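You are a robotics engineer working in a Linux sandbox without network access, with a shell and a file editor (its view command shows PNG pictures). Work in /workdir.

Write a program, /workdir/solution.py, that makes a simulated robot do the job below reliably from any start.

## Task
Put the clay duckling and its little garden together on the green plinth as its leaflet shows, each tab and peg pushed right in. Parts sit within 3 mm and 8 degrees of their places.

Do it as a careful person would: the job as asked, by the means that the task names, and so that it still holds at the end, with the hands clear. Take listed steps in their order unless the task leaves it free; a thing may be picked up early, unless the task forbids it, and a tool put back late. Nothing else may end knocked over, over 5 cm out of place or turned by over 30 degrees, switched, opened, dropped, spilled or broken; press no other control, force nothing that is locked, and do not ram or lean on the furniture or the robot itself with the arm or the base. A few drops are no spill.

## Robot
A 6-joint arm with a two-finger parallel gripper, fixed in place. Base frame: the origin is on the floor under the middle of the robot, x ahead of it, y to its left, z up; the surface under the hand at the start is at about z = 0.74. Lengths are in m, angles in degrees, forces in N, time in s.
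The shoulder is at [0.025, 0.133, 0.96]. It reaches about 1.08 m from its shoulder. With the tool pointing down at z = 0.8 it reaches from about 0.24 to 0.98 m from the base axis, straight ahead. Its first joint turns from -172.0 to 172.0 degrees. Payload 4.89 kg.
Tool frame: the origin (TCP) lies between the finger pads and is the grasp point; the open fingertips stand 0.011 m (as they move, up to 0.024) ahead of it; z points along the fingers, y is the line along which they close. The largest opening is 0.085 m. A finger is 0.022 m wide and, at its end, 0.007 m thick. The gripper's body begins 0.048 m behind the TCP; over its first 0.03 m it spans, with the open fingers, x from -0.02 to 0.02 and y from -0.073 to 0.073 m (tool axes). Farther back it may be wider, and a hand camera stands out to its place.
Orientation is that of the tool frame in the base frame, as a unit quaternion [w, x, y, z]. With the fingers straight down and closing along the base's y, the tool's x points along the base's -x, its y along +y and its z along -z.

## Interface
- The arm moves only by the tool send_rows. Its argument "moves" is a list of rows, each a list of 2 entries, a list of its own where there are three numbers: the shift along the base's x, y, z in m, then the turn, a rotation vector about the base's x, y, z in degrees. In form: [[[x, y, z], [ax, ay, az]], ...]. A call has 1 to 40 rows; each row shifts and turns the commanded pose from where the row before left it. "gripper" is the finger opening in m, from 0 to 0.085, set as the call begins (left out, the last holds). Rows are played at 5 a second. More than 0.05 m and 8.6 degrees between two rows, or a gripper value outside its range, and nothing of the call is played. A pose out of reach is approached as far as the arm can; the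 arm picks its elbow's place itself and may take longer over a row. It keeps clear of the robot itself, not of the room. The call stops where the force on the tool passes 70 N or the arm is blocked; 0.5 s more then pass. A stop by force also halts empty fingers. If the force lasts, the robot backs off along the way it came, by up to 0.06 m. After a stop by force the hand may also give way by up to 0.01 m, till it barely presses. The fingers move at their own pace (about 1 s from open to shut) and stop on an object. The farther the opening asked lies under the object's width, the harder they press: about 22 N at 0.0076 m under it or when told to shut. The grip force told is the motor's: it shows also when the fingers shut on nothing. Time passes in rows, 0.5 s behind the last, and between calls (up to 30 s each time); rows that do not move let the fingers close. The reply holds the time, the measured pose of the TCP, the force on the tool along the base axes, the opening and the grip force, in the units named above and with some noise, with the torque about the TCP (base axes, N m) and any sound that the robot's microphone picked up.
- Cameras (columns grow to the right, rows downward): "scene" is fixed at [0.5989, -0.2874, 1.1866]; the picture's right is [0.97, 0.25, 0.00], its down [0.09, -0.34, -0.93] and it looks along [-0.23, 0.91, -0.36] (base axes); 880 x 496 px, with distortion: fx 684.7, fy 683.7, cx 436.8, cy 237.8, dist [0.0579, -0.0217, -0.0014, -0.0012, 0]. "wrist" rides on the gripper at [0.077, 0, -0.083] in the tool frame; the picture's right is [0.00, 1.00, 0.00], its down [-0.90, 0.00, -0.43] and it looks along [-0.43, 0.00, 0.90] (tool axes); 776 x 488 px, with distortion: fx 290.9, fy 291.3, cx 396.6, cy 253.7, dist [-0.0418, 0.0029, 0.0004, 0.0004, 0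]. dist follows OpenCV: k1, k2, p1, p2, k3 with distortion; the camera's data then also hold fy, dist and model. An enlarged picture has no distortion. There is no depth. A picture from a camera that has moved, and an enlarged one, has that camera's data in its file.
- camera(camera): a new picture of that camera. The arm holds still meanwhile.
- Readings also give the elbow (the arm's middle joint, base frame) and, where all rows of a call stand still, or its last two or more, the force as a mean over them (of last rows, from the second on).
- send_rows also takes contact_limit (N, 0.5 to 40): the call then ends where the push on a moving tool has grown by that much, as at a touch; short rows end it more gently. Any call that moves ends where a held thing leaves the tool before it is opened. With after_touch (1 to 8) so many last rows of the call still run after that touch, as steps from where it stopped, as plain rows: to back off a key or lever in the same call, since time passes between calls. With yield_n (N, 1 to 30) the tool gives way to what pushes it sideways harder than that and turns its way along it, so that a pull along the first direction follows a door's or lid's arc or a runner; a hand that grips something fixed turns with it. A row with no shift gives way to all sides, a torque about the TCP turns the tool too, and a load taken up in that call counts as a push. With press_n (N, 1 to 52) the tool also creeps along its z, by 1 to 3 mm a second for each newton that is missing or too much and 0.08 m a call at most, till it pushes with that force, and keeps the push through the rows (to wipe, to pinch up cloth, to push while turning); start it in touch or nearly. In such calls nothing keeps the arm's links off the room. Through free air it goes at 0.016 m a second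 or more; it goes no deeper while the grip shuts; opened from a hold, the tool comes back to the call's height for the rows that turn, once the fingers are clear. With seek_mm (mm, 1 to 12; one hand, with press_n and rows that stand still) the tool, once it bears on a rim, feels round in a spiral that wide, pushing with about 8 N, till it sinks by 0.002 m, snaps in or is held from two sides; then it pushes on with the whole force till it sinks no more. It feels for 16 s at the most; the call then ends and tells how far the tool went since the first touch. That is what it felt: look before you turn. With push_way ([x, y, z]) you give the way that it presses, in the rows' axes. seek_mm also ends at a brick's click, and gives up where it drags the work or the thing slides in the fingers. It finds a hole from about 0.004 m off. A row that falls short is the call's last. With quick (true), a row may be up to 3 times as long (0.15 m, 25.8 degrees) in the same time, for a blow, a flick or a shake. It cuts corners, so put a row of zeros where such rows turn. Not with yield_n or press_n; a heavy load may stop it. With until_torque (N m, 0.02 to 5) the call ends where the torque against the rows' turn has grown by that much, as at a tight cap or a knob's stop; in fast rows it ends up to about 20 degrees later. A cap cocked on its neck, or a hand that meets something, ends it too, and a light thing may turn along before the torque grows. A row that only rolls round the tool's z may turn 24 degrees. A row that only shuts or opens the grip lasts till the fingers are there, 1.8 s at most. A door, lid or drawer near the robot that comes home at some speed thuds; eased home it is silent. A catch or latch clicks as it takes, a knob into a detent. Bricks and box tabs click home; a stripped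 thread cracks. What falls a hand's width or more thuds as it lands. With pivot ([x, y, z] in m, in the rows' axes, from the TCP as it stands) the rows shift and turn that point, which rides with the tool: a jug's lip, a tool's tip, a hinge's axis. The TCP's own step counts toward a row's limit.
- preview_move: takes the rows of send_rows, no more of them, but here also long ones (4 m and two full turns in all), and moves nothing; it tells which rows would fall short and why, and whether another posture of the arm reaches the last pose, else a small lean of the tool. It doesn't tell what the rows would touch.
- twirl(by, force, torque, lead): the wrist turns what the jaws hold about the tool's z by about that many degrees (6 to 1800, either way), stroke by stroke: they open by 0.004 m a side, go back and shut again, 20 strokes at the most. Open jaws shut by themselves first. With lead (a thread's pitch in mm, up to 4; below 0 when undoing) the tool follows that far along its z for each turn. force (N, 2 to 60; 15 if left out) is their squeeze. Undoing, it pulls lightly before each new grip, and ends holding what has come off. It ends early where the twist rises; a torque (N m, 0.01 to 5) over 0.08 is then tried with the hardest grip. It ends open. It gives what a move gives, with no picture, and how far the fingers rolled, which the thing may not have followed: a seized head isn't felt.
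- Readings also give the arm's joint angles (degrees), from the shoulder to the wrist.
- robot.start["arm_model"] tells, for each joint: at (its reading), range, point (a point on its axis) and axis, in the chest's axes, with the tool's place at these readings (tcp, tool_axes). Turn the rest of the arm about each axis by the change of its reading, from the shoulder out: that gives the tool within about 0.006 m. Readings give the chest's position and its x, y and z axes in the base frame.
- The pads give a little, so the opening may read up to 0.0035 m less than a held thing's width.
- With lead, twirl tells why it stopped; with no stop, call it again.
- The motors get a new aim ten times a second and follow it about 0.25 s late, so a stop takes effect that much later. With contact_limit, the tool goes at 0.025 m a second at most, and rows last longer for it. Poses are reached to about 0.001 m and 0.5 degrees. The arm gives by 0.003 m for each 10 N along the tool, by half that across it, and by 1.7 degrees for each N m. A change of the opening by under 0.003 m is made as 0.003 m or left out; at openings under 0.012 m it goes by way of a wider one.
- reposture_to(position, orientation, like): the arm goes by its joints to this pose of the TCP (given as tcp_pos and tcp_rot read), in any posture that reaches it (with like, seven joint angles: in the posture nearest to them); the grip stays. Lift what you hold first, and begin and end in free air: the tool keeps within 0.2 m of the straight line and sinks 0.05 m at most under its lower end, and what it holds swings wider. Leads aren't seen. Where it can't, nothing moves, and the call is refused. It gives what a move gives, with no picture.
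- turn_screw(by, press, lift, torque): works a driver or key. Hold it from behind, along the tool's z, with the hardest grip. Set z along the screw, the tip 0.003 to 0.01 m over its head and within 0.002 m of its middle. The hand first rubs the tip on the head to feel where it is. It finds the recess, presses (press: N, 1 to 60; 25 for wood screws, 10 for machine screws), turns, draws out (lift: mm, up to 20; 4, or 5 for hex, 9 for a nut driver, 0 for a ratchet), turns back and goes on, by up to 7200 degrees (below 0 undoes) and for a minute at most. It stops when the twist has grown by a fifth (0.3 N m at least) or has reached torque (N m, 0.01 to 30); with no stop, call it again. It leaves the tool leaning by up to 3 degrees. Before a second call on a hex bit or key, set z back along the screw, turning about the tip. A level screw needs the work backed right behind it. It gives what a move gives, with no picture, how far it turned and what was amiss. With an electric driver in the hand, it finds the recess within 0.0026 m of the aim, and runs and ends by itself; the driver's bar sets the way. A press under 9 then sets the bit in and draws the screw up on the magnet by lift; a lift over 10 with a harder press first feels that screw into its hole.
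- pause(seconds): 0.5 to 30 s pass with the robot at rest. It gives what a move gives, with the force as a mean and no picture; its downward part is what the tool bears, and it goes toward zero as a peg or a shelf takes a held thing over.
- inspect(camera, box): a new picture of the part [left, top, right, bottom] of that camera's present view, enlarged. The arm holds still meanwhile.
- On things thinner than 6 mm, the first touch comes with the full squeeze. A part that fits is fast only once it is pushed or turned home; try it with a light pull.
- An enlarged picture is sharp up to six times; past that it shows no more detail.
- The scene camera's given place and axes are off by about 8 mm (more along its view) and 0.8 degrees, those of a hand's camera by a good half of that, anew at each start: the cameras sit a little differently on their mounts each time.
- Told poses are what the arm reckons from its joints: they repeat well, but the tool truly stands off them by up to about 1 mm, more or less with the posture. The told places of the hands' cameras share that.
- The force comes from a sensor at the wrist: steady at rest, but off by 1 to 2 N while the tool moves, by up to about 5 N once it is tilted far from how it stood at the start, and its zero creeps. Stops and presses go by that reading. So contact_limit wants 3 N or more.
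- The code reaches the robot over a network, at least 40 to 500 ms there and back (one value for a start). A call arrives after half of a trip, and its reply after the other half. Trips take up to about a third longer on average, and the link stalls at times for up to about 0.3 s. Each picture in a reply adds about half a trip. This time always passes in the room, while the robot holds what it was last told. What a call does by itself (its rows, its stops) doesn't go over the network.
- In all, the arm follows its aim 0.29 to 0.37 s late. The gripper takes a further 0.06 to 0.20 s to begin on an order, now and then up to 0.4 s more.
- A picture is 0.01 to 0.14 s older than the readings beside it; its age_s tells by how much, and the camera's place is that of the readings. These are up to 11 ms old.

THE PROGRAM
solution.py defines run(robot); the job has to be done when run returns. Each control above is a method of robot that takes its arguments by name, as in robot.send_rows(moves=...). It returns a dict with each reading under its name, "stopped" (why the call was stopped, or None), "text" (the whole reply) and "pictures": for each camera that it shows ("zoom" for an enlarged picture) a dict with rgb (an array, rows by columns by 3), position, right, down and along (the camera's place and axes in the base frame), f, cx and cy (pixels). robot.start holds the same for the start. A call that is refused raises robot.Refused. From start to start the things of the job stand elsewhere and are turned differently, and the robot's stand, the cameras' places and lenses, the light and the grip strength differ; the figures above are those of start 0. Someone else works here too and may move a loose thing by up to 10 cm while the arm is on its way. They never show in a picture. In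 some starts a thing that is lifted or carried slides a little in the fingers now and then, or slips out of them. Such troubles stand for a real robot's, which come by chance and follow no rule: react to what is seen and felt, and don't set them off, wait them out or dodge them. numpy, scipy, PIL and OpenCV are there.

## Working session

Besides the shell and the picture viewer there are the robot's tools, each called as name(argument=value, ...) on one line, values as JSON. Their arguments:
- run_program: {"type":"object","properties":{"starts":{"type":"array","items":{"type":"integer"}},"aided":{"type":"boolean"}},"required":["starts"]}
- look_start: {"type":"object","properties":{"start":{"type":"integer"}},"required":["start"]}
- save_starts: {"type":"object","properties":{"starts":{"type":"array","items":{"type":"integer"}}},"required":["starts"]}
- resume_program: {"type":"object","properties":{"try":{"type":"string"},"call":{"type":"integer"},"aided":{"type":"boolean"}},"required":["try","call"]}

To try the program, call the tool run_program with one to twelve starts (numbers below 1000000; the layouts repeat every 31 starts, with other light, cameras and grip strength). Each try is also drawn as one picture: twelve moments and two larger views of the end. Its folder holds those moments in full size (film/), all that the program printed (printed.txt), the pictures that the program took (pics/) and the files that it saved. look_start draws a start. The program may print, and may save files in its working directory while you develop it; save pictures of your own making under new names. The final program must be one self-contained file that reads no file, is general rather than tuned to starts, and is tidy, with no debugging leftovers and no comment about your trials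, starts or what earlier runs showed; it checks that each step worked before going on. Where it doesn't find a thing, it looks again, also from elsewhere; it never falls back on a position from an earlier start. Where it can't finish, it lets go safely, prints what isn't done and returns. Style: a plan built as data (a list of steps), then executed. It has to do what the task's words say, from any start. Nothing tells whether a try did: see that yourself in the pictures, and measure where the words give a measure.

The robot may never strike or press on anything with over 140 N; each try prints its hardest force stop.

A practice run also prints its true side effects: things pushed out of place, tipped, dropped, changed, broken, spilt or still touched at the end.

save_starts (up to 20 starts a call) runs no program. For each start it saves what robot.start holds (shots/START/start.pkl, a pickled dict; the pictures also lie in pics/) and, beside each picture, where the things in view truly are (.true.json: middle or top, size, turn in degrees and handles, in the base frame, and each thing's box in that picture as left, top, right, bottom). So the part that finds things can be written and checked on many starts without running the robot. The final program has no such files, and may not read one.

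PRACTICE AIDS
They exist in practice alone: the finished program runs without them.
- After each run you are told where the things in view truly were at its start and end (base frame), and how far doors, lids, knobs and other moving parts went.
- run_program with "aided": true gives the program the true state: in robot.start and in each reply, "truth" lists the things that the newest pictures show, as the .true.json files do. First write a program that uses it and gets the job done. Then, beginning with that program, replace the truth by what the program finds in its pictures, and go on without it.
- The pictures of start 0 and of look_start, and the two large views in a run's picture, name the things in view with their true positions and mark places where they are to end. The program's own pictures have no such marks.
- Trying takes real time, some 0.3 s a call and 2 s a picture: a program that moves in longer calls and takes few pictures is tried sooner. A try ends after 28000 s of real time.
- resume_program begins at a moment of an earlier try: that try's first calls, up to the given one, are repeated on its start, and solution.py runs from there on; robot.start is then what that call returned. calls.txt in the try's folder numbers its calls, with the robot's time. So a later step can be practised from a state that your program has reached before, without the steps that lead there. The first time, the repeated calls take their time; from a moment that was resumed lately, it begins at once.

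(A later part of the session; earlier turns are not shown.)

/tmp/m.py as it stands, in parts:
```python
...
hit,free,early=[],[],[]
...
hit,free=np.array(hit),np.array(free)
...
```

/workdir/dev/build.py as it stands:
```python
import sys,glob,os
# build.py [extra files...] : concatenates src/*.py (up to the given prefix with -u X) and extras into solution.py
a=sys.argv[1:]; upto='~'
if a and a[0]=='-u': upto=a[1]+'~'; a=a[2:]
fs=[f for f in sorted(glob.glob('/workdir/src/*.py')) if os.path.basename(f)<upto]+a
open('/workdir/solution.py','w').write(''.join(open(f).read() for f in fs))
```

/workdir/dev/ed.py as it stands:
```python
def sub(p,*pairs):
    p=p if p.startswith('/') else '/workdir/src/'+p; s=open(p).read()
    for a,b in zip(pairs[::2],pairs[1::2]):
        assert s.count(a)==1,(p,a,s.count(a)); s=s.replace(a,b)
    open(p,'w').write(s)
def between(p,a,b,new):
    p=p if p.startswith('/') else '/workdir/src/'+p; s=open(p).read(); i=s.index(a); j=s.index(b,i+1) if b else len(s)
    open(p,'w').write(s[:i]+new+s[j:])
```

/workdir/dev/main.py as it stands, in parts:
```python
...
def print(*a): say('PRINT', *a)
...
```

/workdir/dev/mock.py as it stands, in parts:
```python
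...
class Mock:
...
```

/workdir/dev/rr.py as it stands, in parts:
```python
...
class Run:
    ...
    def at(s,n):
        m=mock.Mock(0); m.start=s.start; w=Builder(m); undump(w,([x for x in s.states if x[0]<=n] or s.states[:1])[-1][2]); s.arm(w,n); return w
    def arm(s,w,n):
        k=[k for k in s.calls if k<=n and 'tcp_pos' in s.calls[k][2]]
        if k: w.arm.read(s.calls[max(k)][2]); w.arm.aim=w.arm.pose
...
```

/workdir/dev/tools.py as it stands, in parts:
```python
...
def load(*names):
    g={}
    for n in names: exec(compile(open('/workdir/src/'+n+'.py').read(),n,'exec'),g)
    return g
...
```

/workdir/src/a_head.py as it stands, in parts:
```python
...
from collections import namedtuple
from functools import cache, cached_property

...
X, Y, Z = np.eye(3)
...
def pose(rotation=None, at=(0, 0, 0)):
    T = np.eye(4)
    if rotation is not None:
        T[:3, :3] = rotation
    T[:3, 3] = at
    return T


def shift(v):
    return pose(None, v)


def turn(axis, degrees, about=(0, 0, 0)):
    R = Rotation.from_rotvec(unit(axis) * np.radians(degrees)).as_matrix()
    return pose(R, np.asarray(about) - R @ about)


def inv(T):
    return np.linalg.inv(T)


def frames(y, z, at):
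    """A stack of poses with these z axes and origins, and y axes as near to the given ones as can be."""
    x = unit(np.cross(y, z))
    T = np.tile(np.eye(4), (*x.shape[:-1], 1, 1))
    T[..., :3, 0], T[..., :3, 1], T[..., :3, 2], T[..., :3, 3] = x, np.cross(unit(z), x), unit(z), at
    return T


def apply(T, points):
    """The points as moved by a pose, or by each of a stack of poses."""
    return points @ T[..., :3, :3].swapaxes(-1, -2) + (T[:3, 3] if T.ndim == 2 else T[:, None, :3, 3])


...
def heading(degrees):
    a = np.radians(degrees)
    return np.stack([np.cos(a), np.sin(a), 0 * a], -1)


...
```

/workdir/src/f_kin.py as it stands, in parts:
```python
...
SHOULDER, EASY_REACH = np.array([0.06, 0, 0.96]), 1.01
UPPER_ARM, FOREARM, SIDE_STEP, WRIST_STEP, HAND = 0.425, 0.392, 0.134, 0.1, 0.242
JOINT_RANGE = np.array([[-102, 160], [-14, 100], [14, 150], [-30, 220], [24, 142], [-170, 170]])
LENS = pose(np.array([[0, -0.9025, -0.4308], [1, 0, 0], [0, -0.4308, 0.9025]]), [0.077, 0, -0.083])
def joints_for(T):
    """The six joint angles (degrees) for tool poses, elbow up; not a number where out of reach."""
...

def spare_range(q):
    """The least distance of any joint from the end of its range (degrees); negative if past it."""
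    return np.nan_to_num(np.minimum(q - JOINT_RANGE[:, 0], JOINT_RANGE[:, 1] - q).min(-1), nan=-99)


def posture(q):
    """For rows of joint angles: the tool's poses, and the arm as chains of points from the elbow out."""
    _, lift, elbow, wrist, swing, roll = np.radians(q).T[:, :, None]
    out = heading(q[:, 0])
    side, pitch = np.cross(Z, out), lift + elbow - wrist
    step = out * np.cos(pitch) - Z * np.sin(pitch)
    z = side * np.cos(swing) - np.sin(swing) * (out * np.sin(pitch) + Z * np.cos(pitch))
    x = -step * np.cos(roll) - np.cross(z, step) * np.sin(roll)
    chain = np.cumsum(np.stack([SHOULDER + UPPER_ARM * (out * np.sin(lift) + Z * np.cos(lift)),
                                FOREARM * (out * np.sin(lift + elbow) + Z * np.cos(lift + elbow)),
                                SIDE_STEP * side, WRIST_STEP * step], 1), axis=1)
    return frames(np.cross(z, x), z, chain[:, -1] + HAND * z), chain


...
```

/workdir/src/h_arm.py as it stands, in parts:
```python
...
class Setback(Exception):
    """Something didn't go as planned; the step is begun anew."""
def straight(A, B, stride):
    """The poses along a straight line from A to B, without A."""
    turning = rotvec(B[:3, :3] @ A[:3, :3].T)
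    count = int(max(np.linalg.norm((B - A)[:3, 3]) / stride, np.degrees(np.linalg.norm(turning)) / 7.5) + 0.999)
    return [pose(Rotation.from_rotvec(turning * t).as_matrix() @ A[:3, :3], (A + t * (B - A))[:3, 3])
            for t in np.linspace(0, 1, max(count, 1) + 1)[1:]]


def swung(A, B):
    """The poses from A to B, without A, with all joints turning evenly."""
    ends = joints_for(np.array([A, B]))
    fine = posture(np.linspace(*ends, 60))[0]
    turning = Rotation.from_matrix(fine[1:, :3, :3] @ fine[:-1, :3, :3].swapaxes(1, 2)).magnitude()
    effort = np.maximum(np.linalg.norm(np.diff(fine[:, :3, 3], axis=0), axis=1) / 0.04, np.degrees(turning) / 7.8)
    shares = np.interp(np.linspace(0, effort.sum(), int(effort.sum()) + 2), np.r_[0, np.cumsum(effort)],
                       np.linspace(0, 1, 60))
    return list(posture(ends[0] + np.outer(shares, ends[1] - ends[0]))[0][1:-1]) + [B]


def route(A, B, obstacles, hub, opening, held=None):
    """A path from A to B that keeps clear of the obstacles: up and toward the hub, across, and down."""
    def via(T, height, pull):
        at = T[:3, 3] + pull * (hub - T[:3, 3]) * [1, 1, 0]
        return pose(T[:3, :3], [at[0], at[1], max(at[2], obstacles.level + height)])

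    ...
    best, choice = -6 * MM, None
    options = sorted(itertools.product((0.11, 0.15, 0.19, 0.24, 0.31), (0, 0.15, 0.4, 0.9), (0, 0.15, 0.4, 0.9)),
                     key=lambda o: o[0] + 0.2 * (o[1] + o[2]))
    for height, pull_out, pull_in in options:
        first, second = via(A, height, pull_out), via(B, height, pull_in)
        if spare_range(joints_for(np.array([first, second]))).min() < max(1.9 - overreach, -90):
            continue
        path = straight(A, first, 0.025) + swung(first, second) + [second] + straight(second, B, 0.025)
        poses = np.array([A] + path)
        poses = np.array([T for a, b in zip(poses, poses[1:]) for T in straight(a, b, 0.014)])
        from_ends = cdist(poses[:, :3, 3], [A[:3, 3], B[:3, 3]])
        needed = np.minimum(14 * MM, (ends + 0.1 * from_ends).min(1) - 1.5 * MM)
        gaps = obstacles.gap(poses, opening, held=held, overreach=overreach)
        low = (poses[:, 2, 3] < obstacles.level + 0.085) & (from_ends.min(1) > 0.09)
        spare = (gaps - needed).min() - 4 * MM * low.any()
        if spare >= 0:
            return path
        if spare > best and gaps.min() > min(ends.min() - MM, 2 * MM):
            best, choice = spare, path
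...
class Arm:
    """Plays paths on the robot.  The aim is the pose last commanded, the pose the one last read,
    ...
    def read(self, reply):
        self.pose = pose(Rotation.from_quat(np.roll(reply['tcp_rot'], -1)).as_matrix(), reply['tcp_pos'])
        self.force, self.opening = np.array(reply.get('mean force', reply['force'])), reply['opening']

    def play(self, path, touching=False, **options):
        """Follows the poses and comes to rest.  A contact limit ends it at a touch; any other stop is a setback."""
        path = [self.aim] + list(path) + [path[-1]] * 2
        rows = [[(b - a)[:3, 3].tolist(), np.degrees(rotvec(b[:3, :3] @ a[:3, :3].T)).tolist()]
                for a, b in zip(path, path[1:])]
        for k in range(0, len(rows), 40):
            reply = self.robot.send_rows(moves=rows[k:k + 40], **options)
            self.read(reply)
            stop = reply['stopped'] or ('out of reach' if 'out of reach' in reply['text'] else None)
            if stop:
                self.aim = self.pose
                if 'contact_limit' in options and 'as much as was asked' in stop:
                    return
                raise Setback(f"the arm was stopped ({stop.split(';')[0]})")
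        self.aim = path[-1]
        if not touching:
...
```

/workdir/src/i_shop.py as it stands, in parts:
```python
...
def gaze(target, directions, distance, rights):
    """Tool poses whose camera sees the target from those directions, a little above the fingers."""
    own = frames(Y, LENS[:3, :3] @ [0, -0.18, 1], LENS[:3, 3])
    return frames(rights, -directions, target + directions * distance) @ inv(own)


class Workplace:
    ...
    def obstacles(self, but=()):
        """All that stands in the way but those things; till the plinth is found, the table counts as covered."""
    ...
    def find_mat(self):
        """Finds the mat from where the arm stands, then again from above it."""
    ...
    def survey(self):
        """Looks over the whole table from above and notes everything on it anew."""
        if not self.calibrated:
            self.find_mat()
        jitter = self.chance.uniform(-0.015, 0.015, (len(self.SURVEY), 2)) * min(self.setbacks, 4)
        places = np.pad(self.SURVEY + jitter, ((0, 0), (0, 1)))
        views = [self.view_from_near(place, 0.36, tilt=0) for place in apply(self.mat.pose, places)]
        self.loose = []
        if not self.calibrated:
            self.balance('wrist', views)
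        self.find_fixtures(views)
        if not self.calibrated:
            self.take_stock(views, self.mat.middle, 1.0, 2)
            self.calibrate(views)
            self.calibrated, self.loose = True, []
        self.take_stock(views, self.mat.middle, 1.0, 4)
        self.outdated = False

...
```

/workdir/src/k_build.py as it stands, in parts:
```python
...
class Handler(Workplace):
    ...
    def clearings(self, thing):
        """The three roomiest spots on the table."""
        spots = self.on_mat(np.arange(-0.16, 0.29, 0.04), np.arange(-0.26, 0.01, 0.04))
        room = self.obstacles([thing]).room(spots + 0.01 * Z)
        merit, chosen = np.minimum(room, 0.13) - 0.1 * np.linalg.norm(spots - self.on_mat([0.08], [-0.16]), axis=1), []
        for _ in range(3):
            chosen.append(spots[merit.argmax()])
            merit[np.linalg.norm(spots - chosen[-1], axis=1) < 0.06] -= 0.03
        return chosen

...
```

View /tmp/a.png

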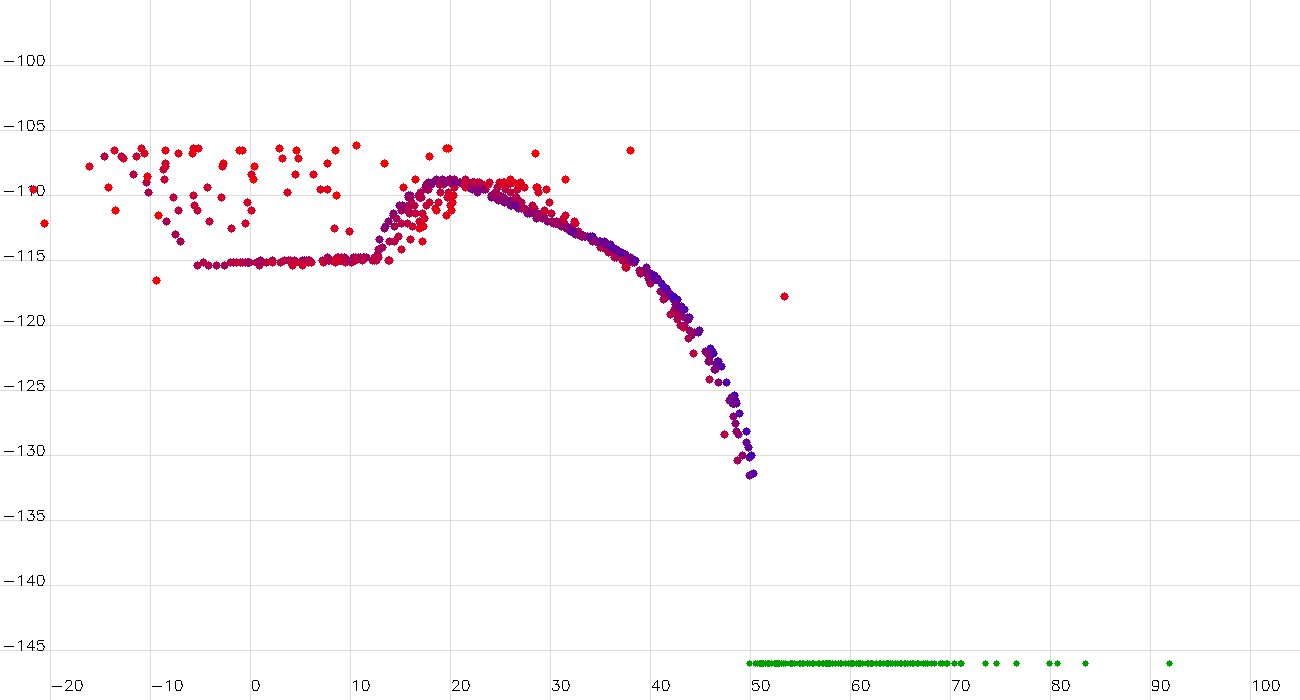

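save_starts(starts=[1011,1042,1073,1104,1135,1166,1197,1228,1259,1290,1005,1036,1067,1098,1129,1024,1055,1086,1117,1148])

```text
shots/1011: start.pkl, pics/000_scene.true.json, pics/000_wrist.true.json
shots/1042: start.pkl, pics/000_scene.true.json, pics/000_wrist.true.json
shots/1073: start.pkl, pics/000_scene.true.json, pics/000_wrist.true.json
shots/1104: start.pkl, pics/000_scene.true.json, pics/000_wrist.true.json
shots/1135: start.pkl, pics/000_scene.true.json, pics/000_wrist.true.json
shots/1166: start.pkl, pics/000_scene.true.json, pics/000_wrist.true.json
shots/1197: start.pkl, pics/000_scene.true.json, pics/000_wrist.true.json
shots/1228: start.pkl, pics/000_scene.true.json, pics/000_wrist.true.json
shots/1259: start.pkl, pics/000_scene.true.json, pics/000_wrist.true.json
shots/1290: start.pkl, pics/000_scene.true.json, pics/000_wrist.true.json
shots/1005: start.pkl, pics/000_scene.true.json, pics/000_wrist.true.json
shots/1036: start.pkl, pics/000_scene.true.json, pics/000_wrist.true.json
shots/1067: start.pkl, pics/000_scene.true.json, pics/000_wrist.true.json
shots/1098: start.pkl, pics/000_scene.true.json, pics/000_wrist.true.json
shots/1129: start.pkl, pics/000_scene.true.json, pics/000_wrist.true.json
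shots/1024: start.pkl, pics/000_scene.true.json, pics/000_wrist.true.json
shots/1055: start.pkl, pics/000_scene.true.json, pics/000_wrist.true.json
shots/1086: start.pkl, pics/000_scene.true.json, pics/000_wrist.true.json
shots/1117: start.pkl, pics/000_scene.true.json, pics/000_wrist.true.json
shots/1148: start.pkl, pics/000_scene.true.json, pics/000_wrist.true.json
```

save_starts(starts=[1023,1025,1026,1027,1028,1029,1030,1031,1032,1033,1034,1035,1037,1038,1039,1040,1041,1043,1044,1045])

```text
shots/1023: start.pkl, pics/000_scene.true.json, pics/000_wrist.true.json
shots/1025: start.pkl, pics/000_scene.true.json, pics/000_wrist.true.json
shots/1026: start.pkl, pics/000_scene.true.json, pics/000_wrist.true.json
shots/1027: start.pkl, pics/000_scene.true.json, pics/000_wrist.true.json
shots/1028: start.pkl, pics/000_scene.true.json, pics/000_wrist.true.json
shots/1029: start.pkl, pics/000_scene.true.json, pics/000_wrist.true.json
shots/1030: start.pkl, pics/000_scene.true.json, pics/000_wrist.true.json
shots/1031: start.pkl, pics/000_scene.true.json, pics/000_wrist.true.json
shots/1032: start.pkl, pics/000_scene.true.json, pics/000_wrist.true.json
shots/1033: start.pkl, pics/000_scene.true.json, pics/000_wrist.true.json
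shots/1034: start.pkl, pics/000_scene.true.json, pics/000_wrist.true.json
shots/1035: start.pkl, pics/000_scene.true.json, pics/000_wrist.true.json
shots/1037: start.pkl, pics/000_scene.true.json, pics/000_wrist.true.json
shots/1038: start.pkl, pics/000_scene.true.json, pics/000_wrist.true.json
shots/1039: start.pkl, pics/000_scene.true.json, pics/000_wrist.true.json
shots/1040: start.pkl, pics/000_scene.true.json, pics/000_wrist.true.json
shots/1041: start.pkl, pics/000_scene.true.json, pics/000_wrist.true.json
shots/1043: start.pkl, pics/000_scene.true.json, pics/000_wrist.true.json
shots/1044: start.pkl, pics/000_scene.true.json, pics/000_wrist.true.json
shots/1045: start.pkl, pics/000_scene.true.json, pics/000_wrist.true.json
```

save_starts(starts=[1046,1047,1048,1049,1050,1054,1056,1057,1058,1059,1060,1061,1062,1063,1064,1065,1066,1068,1069,1070])

```text
shots/1046: start.pkl, pics/000_scene.true.json, pics/000_wrist.true.json
shots/1047: start.pkl, pics/000_scene.true.json, pics/000_wrist.true.json
shots/1048: start.pkl, pics/000_scene.true.json, pics/000_wrist.true.json
shots/1049: start.pkl, pics/000_scene.true.json, pics/000_wrist.true.json
shots/1050: start.pkl, pics/000_scene.true.json, pics/000_wrist.true.json
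shots/1054: start.pkl, pics/000_scene.true.json, pics/000_wrist.true.json
shots/1056: start.pkl, pics/000_scene.true.json, pics/000_wrist.true.json
shots/1057: start.pkl, pics/000_scene.true.json, pics/000_wrist.true.json
shots/1058: start.pkl, pics/000_scene.true.json, pics/000_wrist.true.json
shots/1059: start.pkl, pics/000_scene.true.json, pics/000_wrist.true.json
shots/1060: start.pkl, pics/000_scene.true.json, pics/000_wrist.true.json
shots/1061: start.pkl, pics/000_scene.true.json, pics/000_wrist.true.json
shots/1062: start.pkl, pics/000_scene.true.json, pics/000_wrist.true.json
shots/1063: start.pkl, pics/000_scene.true.json, pics/000_wrist.true.json
shots/1064: start.pkl, pics/000_scene.true.json, pics/000_wrist.true.json
shots/1065: start.pkl, pics/000_scene.true.json, pics/000_wrist.true.json
shots/1066: start.pkl, pics/000_scene.true.json, pics/000_wrist.true.json
shots/1068: start.pkl, pics/000_scene.true.json, pics/000_wrist.true.json
shots/1069: start.pkl, pics/000_scene.true.json, pics/000_wrist.true.json
shots/1070: start.pkl, pics/000_scene.true.json, pics/000_wrist.true.json
```

save_starts(starts=[1071,1072,1074,1075,1076,1077,1078,1079,1080,1081,1321,1352,1383,1414,1445,1160,1191,1222,1179,1210])

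```text
shots/1071: start.pkl, pics/000_scene.true.json, pics/000_wrist.true.json
shots/1072: start.pkl, pics/000_scene.true.json, pics/000_wrist.true.json
shots/1074: start.pkl, pics/000_scene.true.json, pics/000_wrist.true.json
shots/1075: start.pkl, pics/000_scene.true.json, pics/000_wrist.true.json
shots/1076: start.pkl, pics/000_scene.true.json, pics/000_wrist.true.json
shots/1077: start.pkl, pics/000_scene.true.json, pics/000_wrist.true.json
shots/1078: start.pkl, pics/000_scene.true.json, pics/000_wrist.true.json
shots/1079: start.pkl, pics/000_scene.true.json, pics/000_wrist.true.json
shots/1080: start.pkl, pics/000_scene.true.json, pics/000_wrist.true.json
shots/1081: start.pkl, pics/000_scene.true.json, pics/000_wrist.true.json
shots/1321: start.pkl, pics/000_scene.true.json, pics/000_wrist.true.json
shots/1352: start.pkl, pics/000_scene.true.json, pics/000_wrist.true.json
shots/1383: start.pkl, pics/000_scene.true.json, pics/000_wrist.true.json
shots/1414: start.pkl, pics/000_scene.true.json, pics/000_wrist.true.json
shots/1445: start.pkl, pics/000_scene.true.json, pics/000_wrist.true.json
shots/1160: start.pkl, pics/000_scene.true.json, pics/000_wrist.true.json
shots/1191: start.pkl, pics/000_scene.true.json, pics/000_wrist.true.json
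shots/1222: start.pkl, pics/000_scene.true.json, pics/000_wrist.true.json
shots/1179: start.pkl, pics/000_scene.true.json, pics/000_wrist.true.json
shots/1210: start.pkl, pics/000_scene.true.json, pics/000_wrist.true.json
```

```bash
cd /workdir && cat > /tmp/s2.py <<'EOF'
import sys; sys.path.insert(0,'/workdir/dev')
from rr import *
import pickle,glob,os,mock
ss=sorted((int(os.path.basename(d)) for d in glob.glob('/workdir/shots/*')),key=lambda s:(s%31,s))
n=0
for s in ss:
    d=pickle.load(open(f'/workdir/shots/{s}/start.pkl','rb')); m=mock.Mock(0); m.start=d; a=Arm(m)
    q=np.delete(d['joint angles'],2); mine=joints_for(a.pose); n+=1
    if not abs(q-mine).max()<3 or spare_range(mine)<0 or a.pose[2,3]<0.95 or a.pose[2,2]>-0.99: print(s%31,s,q.round(),mine.round(),a.pose[:3,3],spare_range(mine).round(),a.opening)
print(n)
EOF
python3 /tmp/s2.py; cat dev/mock.py | head -70
```

```text
1 63 [-21. -25. 129. 104.  90. -21.] [-21. -25. 129. 104.  90. -21.] [0.39 0.02 1.01] -11.0 0.0853
1 125 [-18. -27. 119.  92.  90. -18.] [-18. -27. 119.  92.  90. -18.] [0.39 0.04 1.08] -13.0 0.0853
1 1024 [-20. -27. 120.  93.  90. -19.] [-20. -27. 120.  93.  90. -19.] [0.39 0.03 1.08] -13.0 0.0852
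6 1060 [  8. -15. 120. 105.  90.   8.] [  8. -15. 120. 105.  90.   8.] [0.41 0.18 1.03] -1.0 0.0853
9 9 [ 28. -16. 112.  96.  90.  28.] [ 28. -16. 112.  96.  90.  28.] [0.33 0.29 1.08] -2.0 0.0852
19 19 [-109.    4.  106.  109.   90. -109.] [-109.    4.  106.  109.   90. -109.] [ 0.02 -0.51  1.01] -7.0 0.0853
19 50 [-140.   55.    2.  237.  -90.   40.] [-140.   12.   72.   84.   90. -140.] [-0.3  -0.47  1.17] -38.0 0.0853
19 81 [-20. -31. 123.  92.  90. -21.] [-21. -31. 123.  92.  90. -21.] [0.36 0.03 1.07] -17.0 0.0851
19 112 [-111.   42.   49.   90.   90. -111.] [-111.   42.   48.   90.   90. -111.] [-0.09 -0.77  1.04] -9.0 0.0853
19 236 [-110.   42.   44.   86.   90. -110.] [-110.   41.   44.   86.   90. -110.] [-0.07 -0.77  1.07] -8.0 0.0851
19 360 [-20. -31. 123.  92.  90. -21.] [-21. -31. 123.  92.  90. -21.] [0.36 0.03 1.07] -17.0 0.0851
19 1011 [-140.   55.    2.  237.  -90.   40.] [-140.   12.   72.   84.   90. -140.] [-0.3  -0.47  1.17] -38.0 0.0853
19 1042 [-136.   52.    9.  241.  -90.   44.] [-136.   12.   73.   84.   90. -136.] [-0.26 -0.5   1.17] -34.0 0.0851
19 1073 [-112.   43.   57.  100.   90. -112.] [-112.   43.   57.  100.   90. -112.] [-0.11 -0.77  0.96] -10.0 0.0851
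19 1104 [-110.    9.   96.  105.   90. -110.] [-110.    9.   96.  105.   90. -110.] [-0.   -0.56  1.04] -8.0 0.0853
19 1135 [-102.   14.   91.  106.   90. -102.] [-102.   15.   91.  105.   90. -102.] [ 0.07 -0.6   1.02] -0.0 0.0851
19 1166 [-20. -31. 123.  92.  90. -20.] [-20. -31. 123.  92.  90. -20.] [0.36 0.03 1.07] -17.0 0.0851
19 1197 [-115.   42.   48.   90.   90. -115.] [-115.   42.   48.   90.   90. -115.] [-0.14 -0.76  1.03] -13.0 0.0852
19 1228 [-136.   52.    9.  241.  -90.   44.] [-136.   12.   73.   84.   90. -136.] [-0.26 -0.49  1.17] -34.0 0.0853
19 1290 [-117.   43.   48.   91.   90. -117.] [-117.   43.   49.   91.   90. -117.] [-0.18 -0.75  1.02] -15.0 0.0852
19 1352 [-21. -31. 123.  92.  90. -21.] [-21. -31. 123.  92.  90. -21.] [0.36 0.03 1.07] -17.0 0.0853
19 1383 [-115.   43.   53.   96.   90. -115.] [-115.   43.   53.   96.   90. -115.] [-0.15 -0.76  0.99] -13.0 0.0853
19 1445 [-109.   11.   89.  100.   90. -109.] [-109.   11.   89.  100.   90. -109.] [ 0.   -0.58  1.07] -7.0 0.0852
21 52 [ 23. -16. 121. 106.  90.  23.] [ 23. -16. 121. 105.  90.  23.] [0.34 0.26 1.02] -2.0 0.0852
21 1044 [-41. -17. 119. 101.  90. -41.] [-41. -17. 119. 101.  90. -41.] [ 0.42 -0.13  1.05] -3.0 0.085
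24 1047 [ 72. -14. 124. 110.  90.  72.] [ 72. -14. 124. 110.  90.  72.] [0.04 0.39 1.  ] -0.0 0.0851
119
# kinematic stand-in: pictures are those of the start
import pickle,numpy as np
from scipy.spatial.transform import Rotation as R
class Mock:
    class Refused(Exception): pass
    def __init__(s,n):
        s.start=pickle.load(open(f'/workdir/shots/{n}/start.pkl','rb')); s.l=dict(s.start); s.p=np.array(s.l['tcp_pos']); s.R=R.from_quat(np.roll(s.l['tcp_rot'],-1)); s.rows=0; s.calls=0
    def inspect(s,camera,box): return {'pictures':{'zoom':s.start['pictures'][camera]}}
    def send_rows(s,moves,gripper=None,**k):
        assert len(moves)<=40; s.calls+=1; s.rows+=len(moves)
        for d,r in moves:
            assert np.linalg.norm(d)<=.05 and np.linalg.norm(r)<=8.6,(d,r)
            s.p=s.p+d; s.R=R.from_rotvec(r,degrees=True)*s.R
        s.l.update(tcp_pos=s.p.tolist(),tcp_rot=np.roll(s.R.as_quat(),1).tolist())
        if gripper is not None: s.l['opening']=gripper
        return dict(s.l)
```

```bash
cd /workdir && cat > /tmp/e.py <<'EOF'
exec(open('/workdir/dev/ed.py').read())
sub('f_kin.py',"[[-102, 160], [-14, 100]","[[-160, 160], [-14, 100]")
between('f_kin.py','def spare_range(q):','def posture(q):','''def past_mast(q):
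    """By how much the first joint keeps the arm off the robot's own mast, which it clears better if bowed (degrees)."""
    return q[..., 0] - np.interp(q[..., 1], (26, 39, 46, 52, 60), (-107, -114, -120, -127, -140))


def spare_range(q):
    """The least distance of any joint from the end of its range or from the mast (degrees); negative if past it."""
    spare = np.minimum(q - JOINT_RANGE[:, 0], JOINT_RANGE[:, 1] - q).min(-1)
    return np.nan_to_num(np.minimum(spare, past_mast(q)), nan=-99)


def round_mast(T, spare=2.5):
    """The tool's pose, swung about the first joint just so far that the arm clears the mast."""
    lacking = spare - past_mast(joints_for(T))
    return turn(Z, lacking, SHOULDER) @ T if lacking > 0 else T


''')
sub('h_arm.py',"np.degrees(turning) / 7.8)","np.degrees(turning) / 7.4)",
'''def swung(A, B):''','''def divided(A, path, stride):
    """The path from A on, with more poses where its steps are too long."""
    return [T for a, b in zip([A] + path, path) for T in straight(a, b, stride)]


def swung(A, B):''',
"        return pose(T[:3, :3], [at[0], at[1], max(at[2], obstacles.level + height)])",
"        return round_mast(pose(T[:3, :3], [at[0], at[1], max(at[2], obstacles.level + height)]))",
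'''        poses = np.array([A] + path)
        poses = np.array([T for a, b in zip(poses, poses[1:]) for T in straight(a, b, 0.014)])
''','''        path = divided(A, [round_mast(T) for T in path[:-1]] + [B], 0.042)
        poses = np.array(divided(A, path, 0.014))
''',
'''        self.force, self.opening = np.array(reply.get('mean force', reply['force'])), reply['opening']
''','''        self.force, self.opening = np.array(reply.get('mean force', reply['force'])), reply['opening']
        self.joints = np.delete(reply['joint angles'], 2)

    def unfold(self):
        """Brings the arm into the posture that its moves are planned for, if it stands in another."""
        if abs(self.joints - joints_for(self.pose)).max() < 10:
            return
        for spare, rise in itertools.product((8, 20, 35), (0, 0.06)):
            T = round_mast(shift(rise * Z) @ self.pose, spare)
            with suppress(self.robot.Refused):
                self.read(self.robot.reposture_to(
                    position=T[:3, 3].tolist(), like=np.insert(joints_for(T), 2, 0).tolist(),
                    orientation=np.roll(Rotation.from_matrix(T[:3, :3]).as_quat(), 1).tolist()))
                self.aim = self.pose
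                return
        raise Setback('the arm cannot be unfolded')
''')
sub('a_head.py',"from functools import","from contextlib import suppress\nfrom functools import")
sub('i_shop.py','''        if not self.calibrated:
            self.find_mat()
''','''        if not self.calibrated:
            self.arm.unfold()
            self.find_mat()
''')
sub('k_build.py','''        """The three roomiest spots on the table."""''','''        """The three roomiest spots on the table, where the robot's mast is not in the arm's way."""''',
'''        for _ in range(3):
            chosen.append(''','''        merit -= 0.004 * np.maximum(12 - past_mast(joints_for(frames(np.tile(Y, (len(spots), 1)), -Z, spots))), 0)
        for _ in range(3):
            chosen.append(''')
EOF
python3 /tmp/e.py; cat > /tmp/exp3.py <<'EOF'

def run(robot):
    np.set_printoptions(precision=2,suppress=True)
    a=Arm(robot); print(a.joints,a.pose[:3,3])
    f=robot.reposture_to
    class W:
        Refused=robot.Refused
        def reposture_to(s,**k):
            try: r=f(**k); print('OK',np.round(k['position'],2),r['text'][:300]); return r
            except robot.Refused as e: print('REF',np.round(k['position'],2),str(e)[:200]); raise
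    a.robot=W()
    try: a.unfold()
    except Setback as e: print(e)
    print(a.joints,joints_for(a.pose),a.pose[:3,3])
EOF
python3 dev/build.py -u h /tmp/exp3.py; python3 /tmp/m.py >/dev/null; python3 - <<'EOF'
exec(open('/tmp/m.py').read().split("if __name__")[0])
s=past_mast(hit); print(len(hit),(s>0).sum(),(s>2.5).sum(),hit[s>2.5],np.percentile(s,[5,25,50,75,95]))
EOF
```

```text
566 20 2 [[-117.8   53.4  131.9  213.    17.2  120.1]
 [-106.6   38.1  149.6  225.5   96.8   23.2]] [-8.2 -3.9 -2.5 -1.8 -0.6]
```

run_program(starts=[50,1042], aided=true)

```text
start 50: the program ran to its end; ended at 8 s after 2 calls; force stops 0; side effects: none; picture: runs/029_start50/film.png
truly, at the start (base frame, m): green plinth middle [0.053, -0.7, 0.802], turned -7.0 degrees; duckling foot middle [0.175, -0.607, 0.748], turned 70.0 degrees; duckling foot middle [0.413, -0.858, 0.748], turned 85.0 degrees; clay toadstool middle [0.22, -0.522, 0.762], turned 107.0 degrees; clay tulip middle [0.131, -0.526, 0.747], turned 70.0 degrees; egg ornament middle [0.166, -0.717, 0.76], turned 17.0 degrees; duckling body middle [0.043, -0.827, 0.763], turned 49.0 degrees; duckling wing middle [0.311, -0.559, 0.747], turned 154.0 degrees; duckling wing middle [0.436, -0.683, 0.746], turned -3.0 degrees; duckling tail middle [0.216, -0.86, 0.746], turned -155.0 degrees; bow collar middle [-0.102, -0.66, 0.745], turned -152.0 degrees; duckling head middle [-0.175, -0.779, 0.758], turned -41.0 degrees; duckling beak middle [0.422, -0.756, 0.745], turned 39.0 degrees; duckling hat middle [-0.173, -0.633, 0.751], turned -169.0 degrees; hat bobble middle [0.16, -0.837, 0.752], turned 126.0 degrees; carousel bunny middle [-0.273, -0.608, 0.786], turned 180.0 degrees
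truly, at the end (base frame, m): green plinth middle [0.053, -0.7, 0.802], turned -7.0 degrees; duckling foot middle [0.175, -0.607, 0.748], turned 70.0 degrees; duckling foot middle [0.413, -0.858, 0.748], turned 85.0 degrees; clay toadstool middle [0.22, -0.522, 0.762], turned 107.0 degrees; clay tulip middle [0.131, -0.526, 0.747], turned 70.0 degrees; egg ornament middle [0.166, -0.717, 0.76], turned 17.0 degrees; duckling body middle [0.043, -0.827, 0.763], turned 49.0 degrees; duckling wing middle [0.311, -0.559, 0.747], turned 154.0 degrees; duckling wing middle [0.436, -0.683, 0.746], turned -3.0 degrees; duckling tail middle [0.216, -0.86, 0.746], turned -155.0 degrees; bow collar middle [-0.102, -0.66, 0.745], turned -152.0 degrees; duckling head middle [-0.175, -0.779, 0.758], turned -41.0 degrees; duckling beak middle [0.422, -0.756, 0.745], turned 39.0 degrees; duckling hat middle [-0.173, -0.633, 0.751], turned -169.0 degrees; hat bobble middle [0.16, -0.837, 0.752], turned 126.0 degrees
[-140.3   55.1    2.3  237.4  -90.    39.7] [-0.3  -0.47  1.17]
REF [ 0.1  -0.59  1.17] it found no way there; nothing moved
OK [ 0.1  -0.59  1.23] t: 7.8
tcp_pos: [0.1014, -0.5935, 1.2328]
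tcp_rot: [0.001, -0.354, 0.935, -0.001]
force: [-0.3, -0.2, -0.2]
wrist_torque: [0.02, -0.03, 0.0]
opening: 0.0853
finger_force: 0.0
joint angles: [-99.1, 13.7, 0.0, 61.2, 74.9, 89.9, -140.5]
elbow: [0.0509, -0.101, 1.3731]
chest position: [-0.0001, 0.0, 0.9
[ -99.1   13.7   61.2   74.9   89.9 -140.5] [ -99.09   13.72   61.22   74.98   89.84 -140.57] [ 0.1  -0.59  1.23]

start 1042: the program ran to its end; ended at 7 s after 2 calls; force stops 0; side effects: none; picture: runs/029_start1042/film.png
truly, at the start (base frame, m): green plinth middle [0.053, -0.7, 0.802], turned -7.0 degrees; duckling foot middle [0.175, -0.607, 0.748], turned 70.0 degrees; duckling foot middle [0.413, -0.858, 0.748], turned 85.0 degrees; clay toadstool middle [0.22, -0.522, 0.762], turned 107.0 degrees; clay tulip middle [0.131, -0.526, 0.747], turned 70.0 degrees; egg ornament middle [0.166, -0.717, 0.76], turned 17.0 degrees; duckling body middle [0.043, -0.827, 0.763], turned 49.0 degrees; duckling wing middle [0.311, -0.559, 0.747], turned 154.0 degrees; duckling wing middle [0.436, -0.683, 0.746], turned -3.0 degrees; duckling tail middle [0.216, -0.86, 0.746], turned -155.0 degrees; bow collar middle [-0.102, -0.66, 0.745], turned -152.0 degrees; duckling head middle [-0.175, -0.779, 0.758], turned -41.0 degrees; duckling beak middle [0.422, -0.756, 0.745], turned 39.0 degrees; duckling hat middle [-0.173, -0.633, 0.751], turned -169.0 degrees; hat bobble middle [0.16, -0.837, 0.752], turned 126.0 degrees; carousel bunny middle [-0.273, -0.608, 0.786], turned 180.0 degrees
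truly, at the end (base frame, m): green plinth middle [0.053, -0.7, 0.802], turned -7.0 degrees; duckling foot middle [0.175, -0.607, 0.748], turned 70.0 degrees; duckling foot middle [0.413, -0.858, 0.748], turned 85.0 degrees; clay toadstool middle [0.22, -0.522, 0.762], turned 107.0 degrees; clay tulip middle [0.131, -0.526, 0.747], turned 70.0 degrees; egg ornament middle [0.166, -0.717, 0.76], turned 17.0 degrees; duckling body middle [0.043, -0.827, 0.763], turned 49.0 degrees; duckling wing middle [0.311, -0.559, 0.747], turned 154.0 degrees; duckling wing middle [0.436, -0.683, 0.746], turned -3.0 degrees; duckling tail middle [0.216, -0.86, 0.746], turned -155.0 degrees; bow collar middle [-0.102, -0.66, 0.745], turned -152.0 degrees; duckling head middle [-0.175, -0.779, 0.758], turned -41.0 degrees; duckling beak middle [0.422, -0.756, 0.745], turned 39.0 degrees; duckling hat middle [-0.173, -0.633, 0.751], turned -169.0 degrees; hat bobble middle [0.16, -0.837, 0.752], turned 126.0 degrees
[-136.2   51.6    9.2  240.9  -90.    43.8] [-0.26 -0.5   1.17]
REF [ 0.1  -0.59  1.17] it found no way there; nothing moved
OK [ 0.1  -0.59  1.23] t: 6.6
tcp_pos: [0.1021, -0.5901, 1.2328]
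tcp_rot: [-0.002, -0.319, 0.948, -0.001]
force: [0.5, -0.6, -0.1]
wrist_torque: [0.09, 0.07, -0.01]
opening: 0.0851
finger_force: 0.1
joint angles: [-98.9, 13.2, 0.0, 61.9, 75.2, 90.2, -136.1]
elbow: [0.052, -0.0971, 1.3742]
chest position: [0.0, -0.0001, 0.
[ -98.9   13.2   61.9   75.2   90.2 -136.1] [ -98.95   13.14   62.     75.34   90.15 -136.14] [ 0.1  -0.59  1.23]
```

```bash
cd /workdir && python3 - <<'EOF'
exec(open('/workdir/dev/ed.py').read())
sub('h_arm.py',"itertools.product((8, 20, 35), (0, 0.06))","itertools.product((8, 20, 35), (0.06, 0.12, 0))")
sub('/workdir/dev/mock.py',"        return dict(s.l)","        s.l['joint angles']=[0]*7\n        return dict(s.l)")
EOF
: > dev/cfg.py; python3 dev/build.py dev/harness.py dev/main.py; awk 'length>120' src/*.py; cat > /tmp/d5.py <<'EOF'
exec(open('/tmp/q.py').read().split("if __name__")[0])
R=Run('019_start32',False); w=R.at([s for s in R.states if s[2]['plinth']][0][0]); print(np.round(apply(inv(w.mat.pose),np.array(w.clearings(w.loose[0]))),2))
t0=time.time()
for p in w.SURVEY:
    T=gaze(apply(w.mat.pose,np.array([*p,0])),Z[None],0.36,heading(np.array([0.])))[0]
    r=route(w.arm.aim,T,w.obstacles(),apply(w.mat.pose,w.HUB),0.085); print(r and len(r),joints_for(T).round(),time.time()-t0)
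EOF
python3 /tmp/d5.py
```

```text
[[ 0.28 -0.26  0.  ]
 [-0.   -0.26  0.  ]
 [ 0.28 -0.26  0.  ]]
17 [-85.  33.  65.  83.  89.   5.] 0.058167457580566406
None [-75.  nan  nan  nan  86.  15.] 0.059895992279052734
None [-61.  nan  nan  nan  83.  28.] 0.06148719787597656
None [-46.  nan  nan  nan  79.  43.] 0.06294035911560059
17 [-47.  23.  81.  93.  80.  42.] 0.07409906387329102
17 [-67.  22.  83.  90.  84.  22.] 0.08517622947692871
```

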